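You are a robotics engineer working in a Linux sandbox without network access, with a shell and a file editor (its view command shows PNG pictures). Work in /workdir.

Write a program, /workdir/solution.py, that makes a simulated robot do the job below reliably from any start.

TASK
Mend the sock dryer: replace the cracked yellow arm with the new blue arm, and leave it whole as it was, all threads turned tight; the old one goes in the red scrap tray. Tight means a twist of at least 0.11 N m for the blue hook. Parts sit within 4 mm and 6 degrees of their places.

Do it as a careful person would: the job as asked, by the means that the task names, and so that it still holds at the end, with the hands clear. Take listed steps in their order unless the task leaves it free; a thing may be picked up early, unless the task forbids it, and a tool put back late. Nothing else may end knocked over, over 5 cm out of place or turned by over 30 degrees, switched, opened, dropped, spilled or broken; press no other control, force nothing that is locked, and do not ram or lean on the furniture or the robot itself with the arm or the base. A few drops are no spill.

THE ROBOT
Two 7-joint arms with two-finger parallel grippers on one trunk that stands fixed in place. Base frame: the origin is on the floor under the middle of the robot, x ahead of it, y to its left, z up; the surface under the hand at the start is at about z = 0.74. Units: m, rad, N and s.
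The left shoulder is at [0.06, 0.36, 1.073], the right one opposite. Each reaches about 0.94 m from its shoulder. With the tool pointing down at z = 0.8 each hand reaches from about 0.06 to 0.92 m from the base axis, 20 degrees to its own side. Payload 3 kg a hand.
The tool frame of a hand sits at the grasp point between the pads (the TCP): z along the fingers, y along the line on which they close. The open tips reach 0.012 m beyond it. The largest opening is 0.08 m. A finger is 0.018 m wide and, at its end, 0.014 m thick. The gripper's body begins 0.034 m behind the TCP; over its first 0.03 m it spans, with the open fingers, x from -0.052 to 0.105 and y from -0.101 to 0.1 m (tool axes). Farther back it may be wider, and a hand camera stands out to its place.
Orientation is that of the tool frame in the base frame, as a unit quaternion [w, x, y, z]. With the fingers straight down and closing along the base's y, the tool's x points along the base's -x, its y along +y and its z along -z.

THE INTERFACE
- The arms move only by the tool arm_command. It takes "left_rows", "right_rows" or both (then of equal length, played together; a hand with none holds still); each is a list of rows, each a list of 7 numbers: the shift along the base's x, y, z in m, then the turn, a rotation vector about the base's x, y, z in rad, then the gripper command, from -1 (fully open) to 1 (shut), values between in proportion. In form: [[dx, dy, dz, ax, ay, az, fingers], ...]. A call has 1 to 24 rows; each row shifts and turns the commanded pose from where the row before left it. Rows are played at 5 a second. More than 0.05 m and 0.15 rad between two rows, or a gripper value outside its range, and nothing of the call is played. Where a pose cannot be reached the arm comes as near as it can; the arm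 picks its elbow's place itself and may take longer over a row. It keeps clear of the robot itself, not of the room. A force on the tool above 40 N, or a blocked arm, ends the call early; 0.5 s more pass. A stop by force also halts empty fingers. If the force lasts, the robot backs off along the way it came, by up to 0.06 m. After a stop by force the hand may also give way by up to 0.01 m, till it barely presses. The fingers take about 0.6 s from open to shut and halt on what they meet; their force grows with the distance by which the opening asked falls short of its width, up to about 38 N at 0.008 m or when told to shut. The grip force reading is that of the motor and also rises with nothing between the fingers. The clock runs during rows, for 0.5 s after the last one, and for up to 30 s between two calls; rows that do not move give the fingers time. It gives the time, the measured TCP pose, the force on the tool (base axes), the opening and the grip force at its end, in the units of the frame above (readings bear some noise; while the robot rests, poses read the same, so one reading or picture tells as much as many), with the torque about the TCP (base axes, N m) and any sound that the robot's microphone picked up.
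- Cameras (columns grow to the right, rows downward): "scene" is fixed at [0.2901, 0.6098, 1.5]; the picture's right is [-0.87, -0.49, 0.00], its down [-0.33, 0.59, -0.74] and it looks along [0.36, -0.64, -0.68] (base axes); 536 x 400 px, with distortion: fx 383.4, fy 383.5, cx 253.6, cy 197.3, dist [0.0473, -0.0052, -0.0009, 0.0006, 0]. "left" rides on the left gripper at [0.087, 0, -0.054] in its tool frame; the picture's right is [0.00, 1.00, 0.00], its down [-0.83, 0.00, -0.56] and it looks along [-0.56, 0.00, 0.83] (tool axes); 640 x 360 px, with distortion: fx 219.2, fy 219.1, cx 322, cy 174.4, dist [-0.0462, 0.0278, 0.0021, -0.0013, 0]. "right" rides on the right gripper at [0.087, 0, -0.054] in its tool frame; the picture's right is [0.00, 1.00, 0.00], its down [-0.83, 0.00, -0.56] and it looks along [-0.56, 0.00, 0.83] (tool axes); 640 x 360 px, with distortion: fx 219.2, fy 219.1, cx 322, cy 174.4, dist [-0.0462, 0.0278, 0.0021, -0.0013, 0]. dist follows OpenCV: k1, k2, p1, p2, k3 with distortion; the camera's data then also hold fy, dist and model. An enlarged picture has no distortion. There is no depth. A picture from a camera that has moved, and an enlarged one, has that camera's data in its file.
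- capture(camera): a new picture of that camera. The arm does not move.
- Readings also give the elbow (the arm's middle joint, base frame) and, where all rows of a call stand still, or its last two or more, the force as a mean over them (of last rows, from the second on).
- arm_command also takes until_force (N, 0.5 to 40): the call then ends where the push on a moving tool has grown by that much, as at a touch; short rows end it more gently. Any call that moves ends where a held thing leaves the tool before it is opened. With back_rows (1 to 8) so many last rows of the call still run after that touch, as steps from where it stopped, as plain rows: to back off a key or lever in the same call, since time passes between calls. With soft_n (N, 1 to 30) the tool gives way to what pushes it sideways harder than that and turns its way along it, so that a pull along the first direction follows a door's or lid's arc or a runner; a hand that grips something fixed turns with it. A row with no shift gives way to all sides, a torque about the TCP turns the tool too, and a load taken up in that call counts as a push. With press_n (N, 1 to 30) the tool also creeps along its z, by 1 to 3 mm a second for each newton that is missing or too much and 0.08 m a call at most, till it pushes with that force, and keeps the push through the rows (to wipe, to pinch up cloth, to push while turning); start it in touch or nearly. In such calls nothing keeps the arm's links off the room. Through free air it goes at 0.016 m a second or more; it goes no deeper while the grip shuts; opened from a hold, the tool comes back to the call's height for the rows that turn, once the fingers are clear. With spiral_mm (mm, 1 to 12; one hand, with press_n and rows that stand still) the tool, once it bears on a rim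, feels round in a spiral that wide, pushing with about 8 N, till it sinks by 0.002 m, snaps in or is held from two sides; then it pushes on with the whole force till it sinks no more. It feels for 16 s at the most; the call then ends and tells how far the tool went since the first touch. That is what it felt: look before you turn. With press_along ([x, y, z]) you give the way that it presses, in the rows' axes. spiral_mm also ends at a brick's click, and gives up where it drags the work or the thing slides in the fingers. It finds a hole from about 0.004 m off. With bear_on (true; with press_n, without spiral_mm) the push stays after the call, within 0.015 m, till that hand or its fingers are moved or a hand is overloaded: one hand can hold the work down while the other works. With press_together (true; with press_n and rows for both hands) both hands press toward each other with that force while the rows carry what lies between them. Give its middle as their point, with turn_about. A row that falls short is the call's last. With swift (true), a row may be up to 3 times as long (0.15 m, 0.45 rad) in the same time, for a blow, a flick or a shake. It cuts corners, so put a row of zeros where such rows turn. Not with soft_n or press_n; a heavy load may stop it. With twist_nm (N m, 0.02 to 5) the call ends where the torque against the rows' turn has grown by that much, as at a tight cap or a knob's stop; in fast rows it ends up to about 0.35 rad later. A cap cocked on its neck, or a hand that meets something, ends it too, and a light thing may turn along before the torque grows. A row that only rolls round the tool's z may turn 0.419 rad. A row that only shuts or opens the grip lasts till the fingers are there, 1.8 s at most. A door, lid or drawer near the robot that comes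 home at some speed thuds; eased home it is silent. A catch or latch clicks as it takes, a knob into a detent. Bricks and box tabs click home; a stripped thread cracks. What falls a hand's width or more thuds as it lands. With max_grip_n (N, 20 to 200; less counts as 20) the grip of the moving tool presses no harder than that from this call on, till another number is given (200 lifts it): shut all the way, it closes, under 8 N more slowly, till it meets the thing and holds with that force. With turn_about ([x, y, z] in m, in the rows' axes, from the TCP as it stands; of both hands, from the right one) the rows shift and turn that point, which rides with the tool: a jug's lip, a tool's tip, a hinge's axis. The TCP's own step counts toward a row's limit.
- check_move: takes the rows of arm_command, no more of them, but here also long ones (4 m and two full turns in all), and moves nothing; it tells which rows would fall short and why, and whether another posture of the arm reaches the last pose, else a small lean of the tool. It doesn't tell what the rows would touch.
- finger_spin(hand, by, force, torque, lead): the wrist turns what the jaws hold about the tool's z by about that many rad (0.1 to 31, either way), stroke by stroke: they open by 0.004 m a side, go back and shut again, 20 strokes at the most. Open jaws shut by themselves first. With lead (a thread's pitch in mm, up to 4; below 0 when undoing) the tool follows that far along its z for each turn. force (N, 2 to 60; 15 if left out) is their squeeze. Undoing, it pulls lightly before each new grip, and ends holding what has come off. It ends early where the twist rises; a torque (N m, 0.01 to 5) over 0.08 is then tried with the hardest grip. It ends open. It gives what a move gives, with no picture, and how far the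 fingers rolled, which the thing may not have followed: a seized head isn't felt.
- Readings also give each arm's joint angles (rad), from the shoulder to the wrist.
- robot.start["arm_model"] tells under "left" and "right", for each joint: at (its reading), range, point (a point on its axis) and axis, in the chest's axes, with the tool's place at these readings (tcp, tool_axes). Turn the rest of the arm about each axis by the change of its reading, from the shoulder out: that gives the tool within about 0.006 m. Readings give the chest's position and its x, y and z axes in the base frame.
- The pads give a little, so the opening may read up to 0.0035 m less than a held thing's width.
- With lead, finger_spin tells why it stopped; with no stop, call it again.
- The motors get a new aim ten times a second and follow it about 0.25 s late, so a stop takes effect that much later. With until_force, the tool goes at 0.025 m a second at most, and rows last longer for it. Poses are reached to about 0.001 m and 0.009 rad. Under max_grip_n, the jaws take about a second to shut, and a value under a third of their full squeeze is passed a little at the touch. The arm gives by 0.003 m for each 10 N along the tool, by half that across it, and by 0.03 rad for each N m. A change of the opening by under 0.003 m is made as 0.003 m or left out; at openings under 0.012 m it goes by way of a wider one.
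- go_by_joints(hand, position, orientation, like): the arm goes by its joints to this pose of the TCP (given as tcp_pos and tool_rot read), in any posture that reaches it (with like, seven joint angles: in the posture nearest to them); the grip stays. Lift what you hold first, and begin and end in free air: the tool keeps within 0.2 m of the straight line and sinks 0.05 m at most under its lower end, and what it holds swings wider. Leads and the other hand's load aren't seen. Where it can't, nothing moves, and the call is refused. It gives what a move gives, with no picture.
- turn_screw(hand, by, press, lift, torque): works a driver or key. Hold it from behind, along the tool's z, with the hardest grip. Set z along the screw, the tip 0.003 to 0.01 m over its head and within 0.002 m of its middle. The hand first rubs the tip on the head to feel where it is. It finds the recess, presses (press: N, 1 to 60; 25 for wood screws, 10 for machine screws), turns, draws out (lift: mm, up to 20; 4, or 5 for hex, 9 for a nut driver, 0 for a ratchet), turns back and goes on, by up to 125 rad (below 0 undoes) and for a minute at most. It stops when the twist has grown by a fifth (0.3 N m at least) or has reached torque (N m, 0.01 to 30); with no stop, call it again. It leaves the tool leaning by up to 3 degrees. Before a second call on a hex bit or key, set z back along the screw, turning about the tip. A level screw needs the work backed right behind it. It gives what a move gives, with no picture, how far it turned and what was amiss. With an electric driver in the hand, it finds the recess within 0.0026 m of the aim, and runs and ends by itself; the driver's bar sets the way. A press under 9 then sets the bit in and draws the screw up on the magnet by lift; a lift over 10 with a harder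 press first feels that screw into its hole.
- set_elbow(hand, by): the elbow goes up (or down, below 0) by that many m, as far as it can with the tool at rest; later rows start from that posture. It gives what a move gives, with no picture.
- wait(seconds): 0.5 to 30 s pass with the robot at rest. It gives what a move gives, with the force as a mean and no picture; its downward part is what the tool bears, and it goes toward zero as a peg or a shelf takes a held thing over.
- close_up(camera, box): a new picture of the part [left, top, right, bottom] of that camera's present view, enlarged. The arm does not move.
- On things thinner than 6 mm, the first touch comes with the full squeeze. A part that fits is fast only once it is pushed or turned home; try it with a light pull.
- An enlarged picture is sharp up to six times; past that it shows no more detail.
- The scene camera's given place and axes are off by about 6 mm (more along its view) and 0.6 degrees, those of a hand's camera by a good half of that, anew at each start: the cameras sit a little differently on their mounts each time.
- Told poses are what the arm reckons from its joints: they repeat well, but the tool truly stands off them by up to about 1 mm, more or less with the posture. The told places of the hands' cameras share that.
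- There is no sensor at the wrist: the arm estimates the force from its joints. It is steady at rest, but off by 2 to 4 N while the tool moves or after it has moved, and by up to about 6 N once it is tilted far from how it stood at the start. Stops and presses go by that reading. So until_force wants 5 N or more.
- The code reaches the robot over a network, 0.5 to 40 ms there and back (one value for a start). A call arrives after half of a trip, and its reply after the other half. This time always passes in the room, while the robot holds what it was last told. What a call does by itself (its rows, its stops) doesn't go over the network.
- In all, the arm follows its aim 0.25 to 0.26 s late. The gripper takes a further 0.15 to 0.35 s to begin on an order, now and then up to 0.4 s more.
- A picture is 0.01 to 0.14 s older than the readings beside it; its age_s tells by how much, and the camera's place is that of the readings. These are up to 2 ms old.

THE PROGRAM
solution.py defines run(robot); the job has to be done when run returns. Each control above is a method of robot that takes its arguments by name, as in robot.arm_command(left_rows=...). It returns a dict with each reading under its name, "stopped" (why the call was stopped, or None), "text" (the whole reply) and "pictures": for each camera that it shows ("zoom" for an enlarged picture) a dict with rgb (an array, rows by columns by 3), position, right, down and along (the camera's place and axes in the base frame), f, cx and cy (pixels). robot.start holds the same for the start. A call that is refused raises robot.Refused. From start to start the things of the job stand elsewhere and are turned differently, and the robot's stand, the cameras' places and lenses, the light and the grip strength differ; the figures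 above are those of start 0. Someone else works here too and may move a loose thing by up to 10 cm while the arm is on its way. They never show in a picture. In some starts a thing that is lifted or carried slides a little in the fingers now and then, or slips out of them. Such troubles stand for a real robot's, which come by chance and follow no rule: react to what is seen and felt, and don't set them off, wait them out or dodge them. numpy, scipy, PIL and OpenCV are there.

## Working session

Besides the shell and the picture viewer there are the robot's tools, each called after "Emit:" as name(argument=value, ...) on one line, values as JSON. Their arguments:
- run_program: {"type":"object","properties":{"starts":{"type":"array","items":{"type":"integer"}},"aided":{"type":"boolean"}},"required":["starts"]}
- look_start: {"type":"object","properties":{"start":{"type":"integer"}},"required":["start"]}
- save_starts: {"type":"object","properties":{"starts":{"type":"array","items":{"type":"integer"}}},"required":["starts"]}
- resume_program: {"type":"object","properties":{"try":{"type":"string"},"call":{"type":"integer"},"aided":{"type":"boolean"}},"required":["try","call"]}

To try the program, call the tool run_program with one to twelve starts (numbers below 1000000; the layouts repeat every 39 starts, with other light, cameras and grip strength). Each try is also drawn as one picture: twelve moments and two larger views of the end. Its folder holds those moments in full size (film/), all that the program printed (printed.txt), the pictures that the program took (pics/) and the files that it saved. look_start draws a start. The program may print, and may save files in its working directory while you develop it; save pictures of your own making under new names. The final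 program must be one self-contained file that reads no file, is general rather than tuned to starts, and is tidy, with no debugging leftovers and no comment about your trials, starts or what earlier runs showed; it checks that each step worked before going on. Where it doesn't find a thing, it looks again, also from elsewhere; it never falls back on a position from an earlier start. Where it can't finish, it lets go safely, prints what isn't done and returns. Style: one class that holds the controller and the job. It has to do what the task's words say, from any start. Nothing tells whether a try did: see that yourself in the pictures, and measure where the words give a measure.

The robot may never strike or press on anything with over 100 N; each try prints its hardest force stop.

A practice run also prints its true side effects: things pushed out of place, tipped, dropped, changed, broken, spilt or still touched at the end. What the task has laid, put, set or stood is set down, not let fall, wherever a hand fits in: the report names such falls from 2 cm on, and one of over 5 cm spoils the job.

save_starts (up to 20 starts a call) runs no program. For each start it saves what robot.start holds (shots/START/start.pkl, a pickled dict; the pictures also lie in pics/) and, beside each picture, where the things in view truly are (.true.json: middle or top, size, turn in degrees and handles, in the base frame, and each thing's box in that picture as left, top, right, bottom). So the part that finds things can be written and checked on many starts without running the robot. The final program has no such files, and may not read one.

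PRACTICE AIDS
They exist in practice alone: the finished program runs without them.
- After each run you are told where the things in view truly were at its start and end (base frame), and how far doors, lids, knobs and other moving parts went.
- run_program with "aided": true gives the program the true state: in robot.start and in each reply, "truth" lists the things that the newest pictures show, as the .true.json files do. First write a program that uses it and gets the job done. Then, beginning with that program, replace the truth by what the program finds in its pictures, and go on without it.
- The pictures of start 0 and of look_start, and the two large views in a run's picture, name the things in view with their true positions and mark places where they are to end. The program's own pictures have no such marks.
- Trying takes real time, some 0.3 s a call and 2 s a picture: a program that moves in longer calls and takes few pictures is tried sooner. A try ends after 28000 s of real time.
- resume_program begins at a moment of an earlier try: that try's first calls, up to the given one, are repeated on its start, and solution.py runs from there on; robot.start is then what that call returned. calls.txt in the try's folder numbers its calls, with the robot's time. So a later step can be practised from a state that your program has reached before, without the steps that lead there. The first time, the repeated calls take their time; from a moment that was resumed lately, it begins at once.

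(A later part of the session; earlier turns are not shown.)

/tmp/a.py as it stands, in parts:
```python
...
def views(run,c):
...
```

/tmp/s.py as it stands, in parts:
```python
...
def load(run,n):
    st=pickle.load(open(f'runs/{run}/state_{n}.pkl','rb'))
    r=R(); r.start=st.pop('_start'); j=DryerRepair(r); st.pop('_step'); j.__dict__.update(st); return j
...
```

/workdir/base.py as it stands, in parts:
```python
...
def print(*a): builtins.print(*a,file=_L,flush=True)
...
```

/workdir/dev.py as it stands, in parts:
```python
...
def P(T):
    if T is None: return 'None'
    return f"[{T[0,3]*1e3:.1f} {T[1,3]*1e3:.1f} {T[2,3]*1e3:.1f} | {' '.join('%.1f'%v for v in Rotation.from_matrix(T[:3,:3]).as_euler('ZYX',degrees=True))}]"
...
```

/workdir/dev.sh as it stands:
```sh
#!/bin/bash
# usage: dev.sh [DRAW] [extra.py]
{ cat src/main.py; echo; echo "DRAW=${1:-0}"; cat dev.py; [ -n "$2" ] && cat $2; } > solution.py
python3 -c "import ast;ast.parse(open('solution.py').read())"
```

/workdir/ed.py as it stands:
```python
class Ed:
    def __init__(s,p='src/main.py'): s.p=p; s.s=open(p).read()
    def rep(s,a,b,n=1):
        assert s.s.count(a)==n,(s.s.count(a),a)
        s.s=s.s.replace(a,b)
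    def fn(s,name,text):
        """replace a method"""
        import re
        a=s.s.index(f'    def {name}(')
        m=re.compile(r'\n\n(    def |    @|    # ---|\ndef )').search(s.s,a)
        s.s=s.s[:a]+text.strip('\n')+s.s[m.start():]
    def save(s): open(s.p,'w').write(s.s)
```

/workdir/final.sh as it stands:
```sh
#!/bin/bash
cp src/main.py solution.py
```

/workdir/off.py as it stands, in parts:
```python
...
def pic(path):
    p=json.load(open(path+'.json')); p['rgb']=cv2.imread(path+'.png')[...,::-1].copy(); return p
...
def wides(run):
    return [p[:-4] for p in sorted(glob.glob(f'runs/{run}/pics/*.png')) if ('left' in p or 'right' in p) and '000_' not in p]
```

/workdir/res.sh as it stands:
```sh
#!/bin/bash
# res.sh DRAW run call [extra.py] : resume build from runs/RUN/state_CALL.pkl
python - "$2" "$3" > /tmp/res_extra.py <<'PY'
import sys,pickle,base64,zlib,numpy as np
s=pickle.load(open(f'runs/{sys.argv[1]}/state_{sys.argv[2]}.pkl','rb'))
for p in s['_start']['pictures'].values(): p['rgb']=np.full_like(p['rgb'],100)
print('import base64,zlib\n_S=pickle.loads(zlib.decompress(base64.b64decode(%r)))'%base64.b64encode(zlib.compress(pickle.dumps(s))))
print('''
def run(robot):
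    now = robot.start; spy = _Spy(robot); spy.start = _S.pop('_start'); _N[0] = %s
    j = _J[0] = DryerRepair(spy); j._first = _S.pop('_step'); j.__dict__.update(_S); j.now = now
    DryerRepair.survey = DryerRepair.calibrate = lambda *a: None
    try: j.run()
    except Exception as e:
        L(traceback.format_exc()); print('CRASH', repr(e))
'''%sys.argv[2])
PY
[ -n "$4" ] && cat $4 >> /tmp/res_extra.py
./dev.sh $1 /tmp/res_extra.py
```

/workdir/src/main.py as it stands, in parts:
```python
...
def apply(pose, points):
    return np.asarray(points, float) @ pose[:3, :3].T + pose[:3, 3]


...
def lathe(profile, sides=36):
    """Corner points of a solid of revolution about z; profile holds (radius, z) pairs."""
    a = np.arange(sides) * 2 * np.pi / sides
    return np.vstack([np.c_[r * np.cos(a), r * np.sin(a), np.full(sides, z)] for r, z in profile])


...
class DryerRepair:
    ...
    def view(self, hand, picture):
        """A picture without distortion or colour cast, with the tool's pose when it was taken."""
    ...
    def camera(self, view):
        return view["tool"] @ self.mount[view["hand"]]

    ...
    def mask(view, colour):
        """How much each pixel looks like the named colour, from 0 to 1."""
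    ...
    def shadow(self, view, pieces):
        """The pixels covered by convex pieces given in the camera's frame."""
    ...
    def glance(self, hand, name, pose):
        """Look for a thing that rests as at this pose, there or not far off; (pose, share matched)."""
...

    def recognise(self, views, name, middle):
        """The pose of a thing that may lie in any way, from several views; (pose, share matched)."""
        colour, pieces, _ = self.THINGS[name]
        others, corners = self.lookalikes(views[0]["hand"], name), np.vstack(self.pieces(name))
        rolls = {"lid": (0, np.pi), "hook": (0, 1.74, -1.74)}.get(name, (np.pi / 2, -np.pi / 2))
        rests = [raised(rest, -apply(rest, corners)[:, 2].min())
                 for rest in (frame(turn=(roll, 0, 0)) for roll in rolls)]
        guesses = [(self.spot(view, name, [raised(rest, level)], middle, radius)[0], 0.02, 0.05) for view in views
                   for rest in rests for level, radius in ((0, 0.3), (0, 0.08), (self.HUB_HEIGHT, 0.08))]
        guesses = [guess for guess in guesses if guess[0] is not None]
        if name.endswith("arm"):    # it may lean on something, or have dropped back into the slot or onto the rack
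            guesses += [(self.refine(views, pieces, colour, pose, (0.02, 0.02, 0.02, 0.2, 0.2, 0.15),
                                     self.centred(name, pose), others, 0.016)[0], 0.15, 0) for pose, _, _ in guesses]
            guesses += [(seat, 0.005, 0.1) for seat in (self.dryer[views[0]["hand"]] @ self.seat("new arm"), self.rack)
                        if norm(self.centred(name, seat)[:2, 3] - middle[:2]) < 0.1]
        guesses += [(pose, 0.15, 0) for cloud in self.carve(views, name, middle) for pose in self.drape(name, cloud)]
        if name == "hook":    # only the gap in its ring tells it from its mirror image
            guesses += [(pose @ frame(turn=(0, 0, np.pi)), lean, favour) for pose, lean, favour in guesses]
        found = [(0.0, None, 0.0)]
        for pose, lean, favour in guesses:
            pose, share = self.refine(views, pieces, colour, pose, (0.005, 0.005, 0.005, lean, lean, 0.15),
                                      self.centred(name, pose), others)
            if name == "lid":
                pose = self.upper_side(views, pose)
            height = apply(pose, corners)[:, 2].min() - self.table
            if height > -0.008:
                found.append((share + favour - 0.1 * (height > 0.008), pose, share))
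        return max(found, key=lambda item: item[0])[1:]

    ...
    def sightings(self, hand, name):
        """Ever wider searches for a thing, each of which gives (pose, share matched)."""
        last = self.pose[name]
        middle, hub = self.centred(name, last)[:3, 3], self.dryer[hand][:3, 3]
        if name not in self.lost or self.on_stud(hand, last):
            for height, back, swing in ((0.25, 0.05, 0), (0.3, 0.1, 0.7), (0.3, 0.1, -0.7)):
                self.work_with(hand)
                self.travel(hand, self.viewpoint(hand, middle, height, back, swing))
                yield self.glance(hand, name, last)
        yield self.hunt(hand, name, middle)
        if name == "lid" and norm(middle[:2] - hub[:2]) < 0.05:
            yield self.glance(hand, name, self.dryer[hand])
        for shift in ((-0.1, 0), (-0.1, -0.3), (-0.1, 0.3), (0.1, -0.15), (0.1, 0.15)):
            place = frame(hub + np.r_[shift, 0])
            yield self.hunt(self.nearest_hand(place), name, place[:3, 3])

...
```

```bash
cd /workdir && ls runs/086_start163/pics | grep -v json | sed -n 20,40p | tr '\n' ' '; cat > /tmp/ohub.py <<'E'
import sys; sys.path.insert(0,'/tmp')
from s import *
for run,n,lo,hi in (('086_start163',190,175,275),('086_start153',168,185,215),('086_start161',137,150,230)):
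    j=load(run,n); j.now=j.robot.start
    for f in wides(run):
        k=int(f.split('/')[-1][:3]); h=f.split('_')[-1]
        if lo<k<hi:
            v=dict(j.view(h,pic(f)),opening=.08)
            if norm(v['tool'][:2,3]-j.dryer[h][:2,3])>.2: continue
            j.look=lambda *a:v
            p,s=j.glance(h,'lid',j.dryer[h]); print(run,k,h,P(inv(j.dryer[h])@p),round(s,2))
E
./py /tmp/ohub.py; ./res.sh 0 086_start161 137
```

```text
134_zoom.png 135_left.png 136_zoom.png 137_zoom.png 138_left.png 139_zoom.png 140_left.png 150_left.png 152_zoom.png 153_zoom.png 155_left.png 173_zoom.png 174_left.png 185_left.png 187_left.png 189_left.png 193_zoom.png 209_zoom.png 210_left.png 211_zoom.png 212_zoom.png 086_start163 187 left [6.5 -0.5 -0.1 | -0.0 -0.0 -0.0] 0.4
086_start163 234 left [0.9 -0.9 -0.0 | -0.0 -0.0 -0.0] 0.0
086_start163 236 left [4.6 0.7 -0.1 | 0.0 -0.0 0.0] 0.67
086_start163 261 right [1.2 2.5 -0.2 | -0.1 -0.1 -0.0] 0.6
086_start163 263 right [-3.8 2.9 -0.2 | -0.0 -0.1 0.1] 0.63
086_start163 271 left [1.9 -4.0 -0.1 | 0.1 0.0 -0.0] 0.75
086_start163 274 left [4.0 3.4 -0.1 | 0.1 -0.0 -0.0] 0.59
086_start153 207 right [4.2 -1.3 -0.2 | 0.0 -0.0 0.1] 0.61
086_start153 209 right [1.7 3.6 -0.1 | -0.0 0.0 0.0] 0.82
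086_start161 154 right [-0.3 0.3 0.1 | 0.0 -0.0 0.0] 0.94
086_start161 171 right [-0.4 -0.6 0.0 | 0.0 -0.0 0.0] 0.67
086_start161 173 right [-0.5 -0.6 0.1 | 0.0 -0.0 0.0] 0.83
086_start161 175 right [-0.3 -1.3 0.1 | 0.0 -0.0 0.0] 0.8
086_start161 180 left [-0.5 -1.2 0.0 | -0.0 -0.0 -0.0] 0.6
086_start161 182 left [-0.6 -1.5 0.1 | -0.0 -0.0 0.0] 0.82
086_start161 207 right [-0.2 -0.5 0.2 | 0.0 0.0 0.0] 0.96
086_start161 209 right [-0.3 -0.2 0.1 | 0.1 -0.0 0.0] 0.96
086_start161 218 left [-0.5 -0.1 0.3 | -0.0 0.0 -0.0] 0.92
086_start161 220 left [-0.7 -0.6 0.4 | -0.0 -0.0 -0.0] 0.96
```

Emit:
resume_program(try="086_start161", call=137, aided=true)

```text
start 161: the program ran to its end; ended at 639 s after 252 calls; force stops 0; side effects: none; picture: runs/089_start161/film.png
truly, at the start (base frame, m): blue arm middle [0.73, -0.095, 0.785], turned -90.0 degrees; blue arm middle [0.812, -0.047, 0.785], turned -30.0 degrees; blue arm middle [0.812, 0.047, 0.785], turned 30.0 degrees; blue arm middle [0.73, 0.095, 0.785], turned 90.0 degrees; blue arm middle [0.723, -0.33, 0.797], turned 0.0 degrees; blue arm middle [0.648, -0.047, 0.785], turned -150.0 degrees; hub lid middle [0.73, 0.0, 0.83], turned -90.0 degrees; blue hook middle [0.73, 0.0, 0.882], turned -90.0 degrees; cracked yellow arm middle [0.648, 0.047, 0.785], turned 150.0 degrees; scrap tray top [0.73, 0.34, 0.744], turned -90.0 degrees
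truly, at the end (base frame, m): blue arm middle [0.73, -0.095, 0.785], turned -90.0 degrees; blue arm middle [0.812, -0.047, 0.785], turned -30.0 degrees; blue arm middle [0.812, 0.047, 0.785], turned 30.0 degrees; blue arm middle [0.73, 0.095, 0.785], turned 90.0 degrees; blue arm middle [0.648, 0.047, 0.785], turned 150.0 degrees; blue arm middle [0.648, -0.047, 0.785], turned -150.0 degrees; hub lid middle [0.73, -0.001, 0.83], turned -91.0 degrees; blue hook middle [0.73, 0.0, 0.882], turned -87.0 degrees; cracked yellow arm middle [0.722, 0.315, 0.749], turned 179.0 degrees; scrap tray top [0.73, 0.34, 0.744], turned -90.0 degrees
The hook bore a twist of 0.47 N m.
The arm is replaced and the old one is in the tray. The hook is tight, 2.7 degrees askew.
The dryer is mended.
```

```bash
cd /workdir && python - <<'E'
from ed import Ed
e=Ed()
e.rep('''        if name == "lid" and norm(middle[:2] - hub[:2]) < 0.05:
            yield self.glance(hand, name, self.dryer[hand])
''','')
e.rep('''    def recognise(self''','''    def is_covered(self, view):
        """Whether the inner ends of the blue arms are hidden; by its outline, the bare hub would pass for the lid."""
        top = apply(inv(self.camera(view)) @ self.dryer[view["hand"]], lathe([(0.034, 0)]))
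        blue = self.mask(view, "blue")[self.shadow(view, [top]) & view["seen"] > 0]
        return blue.size > 0 and blue.mean() < 0.03

    def recognise(self''')
e.rep('''        if name == "hook":    # only the gap in its ring''','''        if name == "lid" and all(self.is_covered(view) for view in views):
            guesses.append((self.dryer[views[0]["hand"]], 0.005, 0.1))
        if name == "hook":    # only the gap in its ring''')
e.save()
E
cat > /tmp/ohub.py <<'E'
import sys; sys.path.insert(0,'/tmp')
from s import *
for run,n,lo,hi in (('086_start163',190,175,275),('086_start153',168,185,215),('086_start161',137,150,230)):
    j=load(run,n); j.now=j.robot.start
    for f in wides(run):
        k=int(f.split('/')[-1][:3]); h=f.split('_')[-1]
        if lo<k<hi:
            v=dict(j.view(h,pic(f)),opening=.08)
            top = apply(inv(j.camera(v)) @ j.dryer[h], lathe([(0.034, 0)]))
            b=j.mask(v, "blue")[j.shadow(v, [top]) & v["seen"] > 0]
            print(k,b.size,round(float(b.mean()),3) if b.size else None,end='; ')
    print()
for run,n,h,ns in (('086_start161',137,'right',(171,173,175)),('086_start163',190,'left',(234,236,239)),('086_start163',190,'right',(261,263,265))):
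    j=load(run,n); j.now=j.robot.start
    vs=[dict(j.view(h,pic(f'runs/{run}/pics/{k}_{h}')),opening=.08) for k in ns]
    p,s=j.recognise(vs,'lid',j.dryer[h][:3,3]); print(run,P(p),s,[j.is_covered(v) for v in vs])
E
./py /tmp/ohub.py
```

```text
185 793 0.015; 187 1305 0.136; 189 2210 0.163; 210 0 None; 213 0 None; 216 0 None; 218 0 None; 220 0 None; 226 428 0.0; 229 0 None; 231 0 None; 234 1219 0.164; 236 1847 0.178; 239 835 0.135; 243 2613 0.142; 245 1285 0.146; 247 384 0.031; 252 389 0.023; 254 1643 0.166; 256 3653 0.163; 261 3752 0.19; 263 4238 0.185; 265 820 0.065; 269 848 0.06; 271 4158 0.195; 274 3770 0.206; 
205 869 0.082; 207 3729 0.183; 209 2538 0.19; 212 0 None; 
154 2275 0.0; 171 1192 0.0; 173 3084 0.0; 175 1386 0.0; 180 1221 0.0; 182 1838 0.0; 184 839 0.0; 189 3089 0.0; 191 1446 0.0; 193 383 0.0; 198 376 0.0; 200 1481 0.0; 202 3081 0.0; 207 3759 0.0; 209 3510 0.0; 211 816 0.0; 216 834 0.0; 218 3545 0.0; 220 3681 0.0; 
086_start161 [730.5 0.2 821.8 | 150.0 -0.0 -0.0] 0.791111111111111 [np.True_, np.True_, np.True_]
086_start163 [524.6 227.0 740.4 | 3.6 0.2 -3.8] 0.6666666666666666 [np.False_, np.False_, np.False_]
086_start163 [527.9 228.9 739.0 | 0.4 -0.1 -0.2] 0.19999999999999998 [np.False_, np.False_, np.False_]
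```

```bash
cd /workdir && python - <<'E'
from ed import Ed
e=Ed()
e.rep('''[self.shadow(view, [top]) & view["seen"] > 0]''','''[(self.shadow(view, [top]) & view["seen"]) > 0]''')
e.rep("blue.mean() < 0.03","blue.mean() < 0.01")
e.save()
E
./final.sh; cp src/main.py src/main_090.py; awk 'length>120' solution.py | wc -l; python -m pyflakes solution.py 2>&1 | head; grep -n "truth\|open(\|pickle\|imwrite" solution.py
```

```text
0
python3.13: No module named pyflakes
```

Emit:
run_program(starts=[188,189,190,191,192,193,194,195,196,197,198,199])

```text
start 188: the program ran to its end; ended at 585 s after 378 calls; force stops 0; side effects: none; picture: runs/090_start188/film.png
truly, at the start (base frame, m): blue arm middle [0.68, -0.145, 0.785], turned -90.0 degrees; blue arm middle [0.762, -0.097, 0.785], turned -30.0 degrees; blue arm middle [0.762, -0.003, 0.785], turned 30.0 degrees; blue arm middle [0.68, 0.045, 0.785], turned 90.0 degrees; blue arm middle [0.673, -0.38, 0.797], turned 0.0 degrees; blue arm middle [0.598, -0.097, 0.785], turned -150.0 degrees; hub lid middle [0.68, -0.05, 0.83], turned -90.0 degrees; blue hook middle [0.68, -0.05, 0.882], turned -90.0 degrees; cracked yellow arm middle [0.598, -0.003, 0.785], turned 150.0 degrees; scrap tray top [0.68, 0.29, 0.744], turned -90.0 degrees
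truly, at the end (base frame, m): blue arm middle [0.68, -0.145, 0.785], turned -90.0 degrees; blue arm middle [0.762, -0.097, 0.785], turned -30.0 degrees; blue arm middle [0.762, -0.003, 0.785], turned 30.0 degrees; blue arm middle [0.68, 0.045, 0.785], turned 90.0 degrees; blue arm middle [0.598, -0.002, 0.785], turned 150.0 degrees; blue arm middle [0.598, -0.097, 0.785], turned -150.0 degrees; hub lid middle [0.68, -0.05, 0.83], turned -90.0 degrees; blue hook middle [0.68, -0.05, 0.882], turned -92.0 degrees; cracked yellow arm middle [0.673, 0.255, 0.749], turned 179.0 degrees; scrap tray top [0.68, 0.29, 0.744], turned -90.0 degrees
The hook bore a twist of 0.61 N m.
The arm is replaced and the old one is in the tray. The hook is tight, 1.7 degrees askew.
The dryer is mended.

start 189: the program ran to its end; ended at 670 s after 410 calls; force stops 0; side effects: none; picture: runs/090_start189/film.png
truly, at the start (base frame, m): blue arm middle [0.68, -0.095, 0.785], turned -90.0 degrees; blue arm middle [0.762, -0.047, 0.785], turned -30.0 degrees; blue arm middle [0.762, 0.047, 0.785], turned 30.0 degrees; blue arm middle [0.68, 0.094, 0.785], turned 90.0 degrees; blue arm middle [0.673, -0.33, 0.797], turned 0.0 degrees; blue arm middle [0.598, -0.047, 0.785], turned -150.0 degrees; hub lid middle [0.68, 0.0, 0.83], turned -90.0 degrees; blue hook middle [0.68, 0.0, 0.882], turned -90.0 degrees; cracked yellow arm middle [0.598, 0.047, 0.785], turned 150.0 degrees; scrap tray top [0.68, 0.34, 0.744], turned -90.0 degrees
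truly, at the end (base frame, m): blue arm middle [0.68, -0.095, 0.785], turned -90.0 degrees; blue arm middle [0.762, -0.047, 0.785], turned -30.0 degrees; blue arm middle [0.762, 0.047, 0.785], turned 30.0 degrees; blue arm middle [0.68, 0.094, 0.785], turned 90.0 degrees; blue arm middle [0.598, 0.047, 0.785], turned 150.0 degrees; blue arm middle [0.598, -0.047, 0.785], turned -150.0 degrees; hub lid middle [0.681, 0.0, 0.83], turned -94.0 degrees; blue hook middle [0.68, 0.0, 0.882], turned -92.0 degrees; cracked yellow arm middle [0.673, 0.308, 0.749], turned 180.0 degrees; scrap tray top [0.68, 0.34, 0.744], turned -90.0 degrees
Trouble: the hook slipped out of the right hand.
The hook bore a twist of 0.65 N m.
The arm is replaced and the old one is in the tray. The hook is tight, 2.1 degrees askew.
The dryer is mended.

start 190: the program ran to its end; ended at 628 s after 404 calls; force stops 0; side effects: none; picture: runs/090_start190/film.png
truly, at the start (base frame, m): blue arm middle [0.78, -0.195, 0.785], turned -90.0 degrees; blue arm middle [0.862, -0.147, 0.785], turned -30.0 degrees; blue arm middle [0.862, -0.053, 0.785], turned 30.0 degrees; blue arm middle [0.78, -0.006, 0.785], turned 90.0 degrees; blue arm middle [0.773, -0.43, 0.797], turned 0.0 degrees; blue arm middle [0.698, -0.147, 0.785], turned -150.0 degrees; hub lid middle [0.78, -0.1, 0.83], turned -90.0 degrees; blue hook middle [0.78, -0.1, 0.882], turned -90.0 degrees; cracked yellow arm middle [0.698, -0.053, 0.785], turned 150.0 degrees; scrap tray top [0.78, 0.24, 0.744], turned -90.0 degrees
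truly, at the end (base frame, m): blue arm middle [0.78, -0.195, 0.785], turned -90.0 degrees; blue arm middle [0.862, -0.147, 0.785], turned -30.0 degrees; blue arm middle [0.862, -0.053, 0.785], turned 30.0 degrees; blue arm middle [0.78, -0.006, 0.785], turned 90.0 degrees; blue arm middle [0.698, -0.053, 0.785], turned 150.0 degrees; blue arm middle [0.698, -0.147, 0.785], turned -150.0 degrees; hub lid middle [0.781, -0.1, 0.83], turned -89.0 degrees; blue hook middle [0.78, -0.1, 0.882], turned -89.0 degrees; cracked yellow arm middle [0.775, 0.208, 0.749], turned 178.0 degrees; scrap tray top [0.78, 0.239, 0.744], turned -90.0 degrees
Trouble: the old arm slipped out of the left hand.
The hook bore a twist of 0.52 N m.
The arm is replaced and the old one is in the tray. The hook is tight, 0.9 degrees askew.
The dryer is mended.

start 191: the program ran to its end; ended at 810 s after 543 calls; force stops 0; side effects: none; picture: runs/090_start191/film.png
truly, at the start (base frame, m): blue arm middle [0.78, -0.045, 0.785], turned -90.0 degrees; blue arm middle [0.862, 0.003, 0.785], turned -30.0 degrees; blue arm middle [0.862, 0.097, 0.785], turned 30.0 degrees; blue arm middle [0.78, 0.144, 0.785], turned 90.0 degrees; blue arm middle [0.773, -0.28, 0.797], turned 0.0 degrees; blue arm middle [0.698, 0.003, 0.785], turned -150.0 degrees; hub lid middle [0.78, 0.05, 0.83], turned -90.0 degrees; blue hook middle [0.78, 0.05, 0.882], turned -90.0 degrees; cracked yellow arm middle [0.698, 0.097, 0.785], turned 150.0 degrees; scrap tray top [0.78, 0.39, 0.744], turned -90.0 degrees; red scrap tray middle [0.78, 0.39, 0.755], turned -90.0 degrees
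truly, at the end (base frame, m): blue arm middle [0.78, -0.045, 0.785], turned -90.0 degrees; blue arm middle [0.862, 0.002, 0.785], turned -30.0 degrees; blue arm middle [0.862, 0.097, 0.785], turned 30.0 degrees; blue arm middle [0.78, 0.144, 0.785], turned 90.0 degrees; blue arm middle [0.698, 0.097, 0.785], turned 150.0 degrees; blue arm middle [0.698, 0.003, 0.785], turned -150.0 degrees; hub lid middle [0.779, 0.05, 0.83], turned -86.0 degrees; blue hook middle [0.78, 0.05, 0.882], turned -86.0 degrees; cracked yellow arm middle [0.774, 0.358, 0.749], turned 178.0 degrees; scrap tray top [0.78, 0.39, 0.744], turned -90.0 degrees
Trouble: the new arm did not go into its seat.
Trouble: the new arm did not go into its seat.
Trouble: the new arm does not bear where it should.
Trouble: the new arm did not go into its seat.
The hook bore a twist of 0.64 N m.
The arm is replaced and the old one is in the tray. The hook is tight, 3.8 degrees askew.
The dryer is mended.

start 192: the program ran to its end; ended at 591 s after 371 calls; force stops 0; side effects: none; picture: runs/090_start192/film.png
truly, at the start (base frame, m): blue arm middle [0.68, -0.195, 0.785], turned -90.0 degrees; blue arm middle [0.762, -0.147, 0.785], turned -30.0 degrees; blue arm middle [0.762, -0.053, 0.785], turned 30.0 degrees; blue arm middle [0.68, -0.006, 0.785], turned 90.0 degrees; blue arm middle [0.673, -0.43, 0.797], turned 0.0 degrees; blue arm middle [0.598, -0.147, 0.785], turned -150.0 degrees; hub lid middle [0.68, -0.1, 0.83], turned -90.0 degrees; blue hook middle [0.68, -0.1, 0.882], turned -90.0 degrees; cracked yellow arm middle [0.598, -0.053, 0.785], turned 150.0 degrees; scrap tray top [0.68, 0.24, 0.744], turned -90.0 degrees
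truly, at the end (base frame, m): blue arm middle [0.68, -0.195, 0.785], turned -90.0 degrees; blue arm middle [0.762, -0.147, 0.785], turned -30.0 degrees; blue arm middle [0.762, -0.053, 0.785], turned 30.0 degrees; blue arm middle [0.68, -0.006, 0.785], turned 90.0 degrees; blue arm middle [0.598, -0.052, 0.785], turned 150.0 degrees; blue arm middle [0.598, -0.148, 0.785], turned -150.0 degrees; hub lid middle [0.68, -0.1, 0.83], turned -90.0 degrees; blue hook middle [0.68, -0.1, 0.882], turned -91.0 degrees; cracked yellow arm middle [0.673, 0.207, 0.749], turned 175.0 degrees; scrap tray top [0.68, 0.24, 0.744], turned -90.0 degrees
The hook bore a twist of 0.46 N m.
The arm is replaced and the old one is in the tray. The hook is tight, 0.9 degrees askew.
The dryer is mended.

start 193: the program ran to its end; ended at 687 s after 441 calls; force stops 0; side effects: none; picture: runs/090_start193/film.png
truly, at the start (base frame, m): blue arm middle [0.68, -0.145, 0.785], turned -90.0 degrees; blue arm middle [0.762, -0.097, 0.785], turned -30.0 degrees; blue arm middle [0.762, -0.003, 0.785], turned 30.0 degrees; blue arm middle [0.68, 0.044, 0.785], turned 90.0 degrees; blue arm middle [0.673, -0.38, 0.797], turned 0.0 degrees; blue arm middle [0.598, -0.097, 0.785], turned -150.0 degrees; hub lid middle [0.68, -0.05, 0.83], turned -90.0 degrees; blue hook middle [0.68, -0.05, 0.882], turned -90.0 degrees; cracked yellow arm middle [0.598, -0.003, 0.785], turned 150.0 degrees; scrap tray top [0.68, 0.29, 0.744], turned -90.0 degrees
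truly, at the end (base frame, m): blue arm middle [0.68, -0.145, 0.785], turned -90.0 degrees; blue arm middle [0.762, -0.097, 0.785], turned -30.0 degrees; blue arm middle [0.762, -0.003, 0.785], turned 30.0 degrees; blue arm middle [0.68, 0.044, 0.785], turned 90.0 degrees; blue arm middle [0.598, -0.003, 0.785], turned 150.0 degrees; blue arm middle [0.598, -0.097, 0.785], turned -150.0 degrees; hub lid middle [0.681, -0.051, 0.83], turned -89.0 degrees; blue hook middle [0.68, -0.05, 0.882], turned -92.0 degrees; cracked yellow arm middle [0.674, 0.256, 0.749], turned 179.0 degrees; scrap tray top [0.68, 0.29, 0.744], turned -90.0 degrees
Trouble: the hook slipped out of the right hand.
The hook bore a twist of 0.35 N m.
The arm is replaced and the old one is in the tray. The hook is tight, 2.3 degrees askew.
The dryer is mended.

start 194: the program ran to its end; ended at 590 s after 374 calls; force stops 0; side effects: none; picture: runs/090_start194/film.png
truly, at the start (base frame, m): blue arm middle [0.68, -0.245, 0.785], turned -90.0 degrees; blue arm middle [0.762, -0.197, 0.785], turned -30.0 degrees; blue arm middle [0.762, -0.103, 0.785], turned 30.0 degrees; blue arm middle [0.68, -0.055, 0.785], turned 90.0 degrees; blue arm middle [0.673, -0.48, 0.797], turned 0.0 degrees; blue arm middle [0.598, -0.197, 0.785], turned -150.0 degrees; hub lid middle [0.68, -0.15, 0.83], turned -90.0 degrees; blue hook middle [0.68, -0.15, 0.882], turned -90.0 degrees; cracked yellow arm middle [0.598, -0.103, 0.785], turned 150.0 degrees; scrap tray top [0.68, 0.19, 0.744], turned -90.0 degrees
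truly, at the end (base frame, m): blue arm middle [0.68, -0.245, 0.785], turned -90.0 degrees; blue arm middle [0.762, -0.197, 0.785], turned -30.0 degrees; blue arm middle [0.762, -0.103, 0.785], turned 30.0 degrees; blue arm middle [0.68, -0.055, 0.785], turned 90.0 degrees; blue arm middle [0.598, -0.102, 0.785], turned 150.0 degrees; blue arm middle [0.598, -0.197, 0.785], turned -150.0 degrees; hub lid middle [0.681, -0.15, 0.83], turned -88.0 degrees; blue hook middle [0.68, -0.15, 0.882], turned -90.0 degrees; cracked yellow arm middle [0.676, 0.162, 0.749], turned 175.0 degrees; scrap tray top [0.68, 0.19, 0.744], turned -90.0 degrees
The hook bore a twist of 0.40 N m.
The arm is replaced and the old one is in the tray. The hook is tight, 0.3 degrees askew.
The dryer is mended.

start 195: the program ran to its end; ended at 609 s after 403 calls; force stops 0; side effects: none; picture: runs/090_start195/film.png
truly, at the start (base frame, m): blue arm middle [0.68, -0.145, 0.785], turned -90.0 degrees; blue arm middle [0.762, -0.097, 0.785], turned -30.0 degrees; blue arm middle [0.762, -0.003, 0.785], turned 30.0 degrees; blue arm middle [0.68, 0.044, 0.785], turned 90.0 degrees; blue arm middle [0.673, -0.38, 0.797], turned 0.0 degrees; blue arm middle [0.598, -0.097, 0.785], turned -150.0 degrees; hub lid middle [0.68, -0.05, 0.83], turned -90.0 degrees; blue hook middle [0.68, -0.05, 0.882], turned -90.0 degrees; cracked yellow arm middle [0.598, -0.003, 0.785], turned 150.0 degrees; scrap tray top [0.68, 0.29, 0.744], turned -90.0 degrees; red scrap tray middle [0.68, 0.29, 0.755], turned -90.0 degrees
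truly, at the end (base frame, m): blue arm middle [0.68, -0.145, 0.785], turned -90.0 degrees; blue arm middle [0.762, -0.097, 0.785], turned -30.0 degrees; blue arm middle [0.762, -0.003, 0.785], turned 30.0 degrees; blue arm middle [0.68, 0.044, 0.785], turned 90.0 degrees; blue arm middle [0.598, -0.002, 0.785], turned 150.0 degrees; blue arm middle [0.598, -0.097, 0.785], turned -150.0 degrees; hub lid middle [0.68, -0.051, 0.83], turned -90.0 degrees; blue hook middle [0.68, -0.05, 0.882], turned -91.0 degrees; cracked yellow arm middle [0.675, 0.263, 0.749], turned 180.0 degrees; scrap tray top [0.68, 0.29, 0.744], turned -90.0 degrees
The hook bore a twist of 0.34 N m.
The arm is replaced and the old one is in the tray. The hook is tight, 0.5 degrees askew.
The dryer is mended.

start 196: the program ran to its end; ended at 710 s after 441 calls; force stops 0; side effects: none; picture: runs/090_start196/film.png
truly, at the start (base frame, m): blue arm middle [0.68, -0.145, 0.785], turned -90.0 degrees; blue arm middle [0.762, -0.097, 0.785], turned -30.0 degrees; blue arm middle [0.762, -0.003, 0.785], turned 30.0 degrees; blue arm middle [0.68, 0.044, 0.785], turned 90.0 degrees; blue arm middle [0.673, -0.38, 0.797], turned 0.0 degrees; blue arm middle [0.598, -0.097, 0.785], turned -150.0 degrees; hub lid middle [0.68, -0.05, 0.83], turned -90.0 degrees; blue hook middle [0.68, -0.05, 0.882], turned -90.0 degrees; cracked yellow arm middle [0.598, -0.003, 0.785], turned 150.0 degrees; scrap tray top [0.68, 0.29, 0.744], turned -90.0 degrees; red scrap tray middle [0.68, 0.29, 0.755], turned -90.0 degrees
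truly, at the end (base frame, m): blue arm middle [0.68, -0.145, 0.785], turned -90.0 degrees; blue arm middle [0.762, -0.097, 0.785], turned -30.0 degrees; blue arm middle [0.762, -0.003, 0.785], turned 30.0 degrees; blue arm middle [0.68, 0.044, 0.785], turned 90.0 degrees; blue arm middle [0.598, -0.003, 0.785], turned 150.0 degrees; blue arm middle [0.598, -0.097, 0.785], turned -150.0 degrees; hub lid middle [0.68, -0.05, 0.83], turned -99.0 degrees; blue hook middle [0.68, -0.05, 0.882], turned -89.0 degrees; cracked yellow arm middle [0.674, 0.262, 0.749], turned 177.0 degrees; scrap tray top [0.68, 0.29, 0.744], turned -90.0 degrees
Trouble: the lid slipped out of the right hand.
Trouble: the lid slipped out of the left hand.
Trouble: the lid slipped out of the left hand.
Trouble: the lid slipped out of the left hand.
The hook bore a twist of 0.39 N m.
The arm is replaced and the old one is in the tray. The hook is tight, 0.5 degrees askew.
The dryer is mended.

start 197: the program ran to its end; ended at 607 s after 390 calls; force stops 0; side effects: none; picture: runs/090_start197/film.png
truly, at the start (base frame, m): blue arm middle [0.73, -0.195, 0.785], turned -90.0 degrees; blue arm middle [0.812, -0.147, 0.785], turned -30.0 degrees; blue arm middle [0.812, -0.053, 0.785], turned 30.0 degrees; blue arm middle [0.73, -0.005, 0.785], turned 90.0 degrees; blue arm middle [0.723, -0.43, 0.797], turned 0.0 degrees; blue arm middle [0.648, -0.147, 0.785], turned -150.0 degrees; hub lid middle [0.73, -0.1, 0.83], turned -90.0 degrees; blue hook middle [0.73, -0.1, 0.882], turned -90.0 degrees; cracked yellow arm middle [0.648, -0.053, 0.785], turned 150.0 degrees; scrap tray top [0.73, 0.24, 0.744], turned -90.0 degrees
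truly, at the end (base frame, m): blue arm middle [0.73, -0.195, 0.785], turned -90.0 degrees; blue arm middle [0.812, -0.147, 0.785], turned -30.0 degrees; blue arm middle [0.812, -0.053, 0.785], turned 30.0 degrees; blue arm middle [0.73, -0.005, 0.785], turned 90.0 degrees; blue arm middle [0.648, -0.052, 0.785], turned 150.0 degrees; blue arm middle [0.648, -0.147, 0.785], turned -150.0 degrees; hub lid middle [0.73, -0.101, 0.83], turned -89.0 degrees; blue hook middle [0.73, -0.1, 0.882], turned -92.0 degrees; cracked yellow arm middle [0.725, 0.207, 0.749], turned 177.0 degrees; scrap tray top [0.73, 0.24, 0.744], turned -90.0 degrees
Trouble: the fingers missed the lid.
The hook bore a twist of 0.56 N m.
The arm is replaced and the old one is in the tray. The hook is tight, 2.0 degrees askew.
The dryer is mended.

start 198: the program ran to its end; ended at 978 s after 608 calls; force stops 0; side effects: none; picture: runs/090_start198/film.png
truly, at the start (base frame, m): blue arm middle [0.68, -0.145, 0.785], turned -90.0 degrees; blue arm middle [0.762, -0.097, 0.785], turned -30.0 degrees; blue arm middle [0.762, -0.003, 0.785], turned 30.0 degrees; blue arm middle [0.68, 0.044, 0.785], turned 90.0 degrees; blue arm middle [0.673, -0.38, 0.797], turned 0.0 degrees; blue arm middle [0.598, -0.097, 0.785], turned -150.0 degrees; hub lid middle [0.68, -0.05, 0.83], turned -90.0 degrees; blue hook middle [0.68, -0.05, 0.882], turned -90.0 degrees; cracked yellow arm middle [0.598, -0.003, 0.785], turned 150.0 degrees; scrap tray top [0.68, 0.29, 0.744], turned -90.0 degrees; red scrap tray middle [0.68, 0.29, 0.755], turned -90.0 degrees
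truly, at the end (base frame, m): blue arm middle [0.68, -0.145, 0.785], turned -90.0 degrees; blue arm middle [0.762, -0.097, 0.785], turned -30.0 degrees; blue arm middle [0.762, -0.003, 0.785], turned 30.0 degrees; blue arm middle [0.68, 0.044, 0.785], turned 90.0 degrees; blue arm middle [0.598, -0.003, 0.785], turned 150.0 degrees; blue arm middle [0.598, -0.097, 0.785], turned -150.0 degrees; hub lid middle [0.681, -0.051, 0.83], turned -94.0 degrees; blue hook middle [0.68, -0.05, 0.882], turned -89.0 degrees; cracked yellow arm middle [0.684, 0.289, 0.749], turned 0.0 degrees; scrap tray top [0.69, 0.29, 0.744], turned -90.0 degrees
Trouble: the lid slipped out of the right hand.
Trouble: the hook slipped out of the right hand.
Trouble: the hook does not come free.
Trouble: the fingers missed the old arm.
The hook bore a twist of 0.38 N m.
The arm is replaced and the old one is in the tray. The hook is tight, 1.1 degrees askew.
The dryer is mended.

start 199: the program ran to its end; ended at 579 s after 369 calls; force stops 0; side effects: none; picture: runs/090_start199/film.png
truly, at the start (base frame, m): blue arm middle [0.68, -0.145, 0.785], turned -90.0 degrees; blue arm middle [0.762, -0.097, 0.785], turned -30.0 degrees; blue arm middle [0.762, -0.003, 0.785], turned 30.0 degrees; blue arm middle [0.68, 0.045, 0.785], turned 90.0 degrees; blue arm middle [0.673, -0.38, 0.797], turned 0.0 degrees; blue arm middle [0.598, -0.097, 0.785], turned -150.0 degrees; hub lid middle [0.68, -0.05, 0.83], turned -90.0 degrees; blue hook middle [0.68, -0.05, 0.882], turned -90.0 degrees; cracked yellow arm middle [0.598, -0.003, 0.785], turned 150.0 degrees; scrap tray top [0.68, 0.29, 0.744], turned -90.0 degrees
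truly, at the end (base frame, m): blue arm middle [0.68, -0.145, 0.785], turned -90.0 degrees; blue arm middle [0.762, -0.097, 0.785], turned -30.0 degrees; blue arm middle [0.762, -0.003, 0.785], turned 30.0 degrees; blue arm middle [0.68, 0.045, 0.785], turned 90.0 degrees; blue arm middle [0.598, -0.003, 0.785], turned 150.0 degrees; blue arm middle [0.598, -0.097, 0.785], turned -150.0 degrees; hub lid middle [0.681, -0.05, 0.83], turned -91.0 degrees; blue hook middle [0.68, -0.05, 0.882], turned -90.0 degrees; cracked yellow arm middle [0.672, 0.256, 0.749], turned 179.0 degrees; scrap tray top [0.68, 0.29, 0.744], turned -90.0 degrees
The hook bore a twist of 0.33 N m.
The arm is replaced and the old one is in the tray. The hook is tight, 0.9 degrees askew.
The dryer is mended.
```

```bash
cd /workdir; python - <<'E'
import cv2,numpy as np
ims=[]
for s in range(188,200):
    im=cv2.imread(f'runs/090_start{s}/film.png')[600:,:640]
    cv2.putText(im,str(s),(2,25),0,.7,(255,255,255),2); ims.append(im)
cv2.imwrite('m.png',np.vstack([np.hstack(ims[i:i+3]) for i in range(0,12,3)]))
E
head -5 runs/090_start191/calls.txt | cut -c1-250; ls runs/090_start191
```

```text
1 2.8 s go_by_joints
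2 5.2 s go_by_joints
3 6.3 s arm_command
4 6.4 s capture
5 6.4 s close_up
calls.txt
film
film.png
pics
printed.txt
solution.py
```

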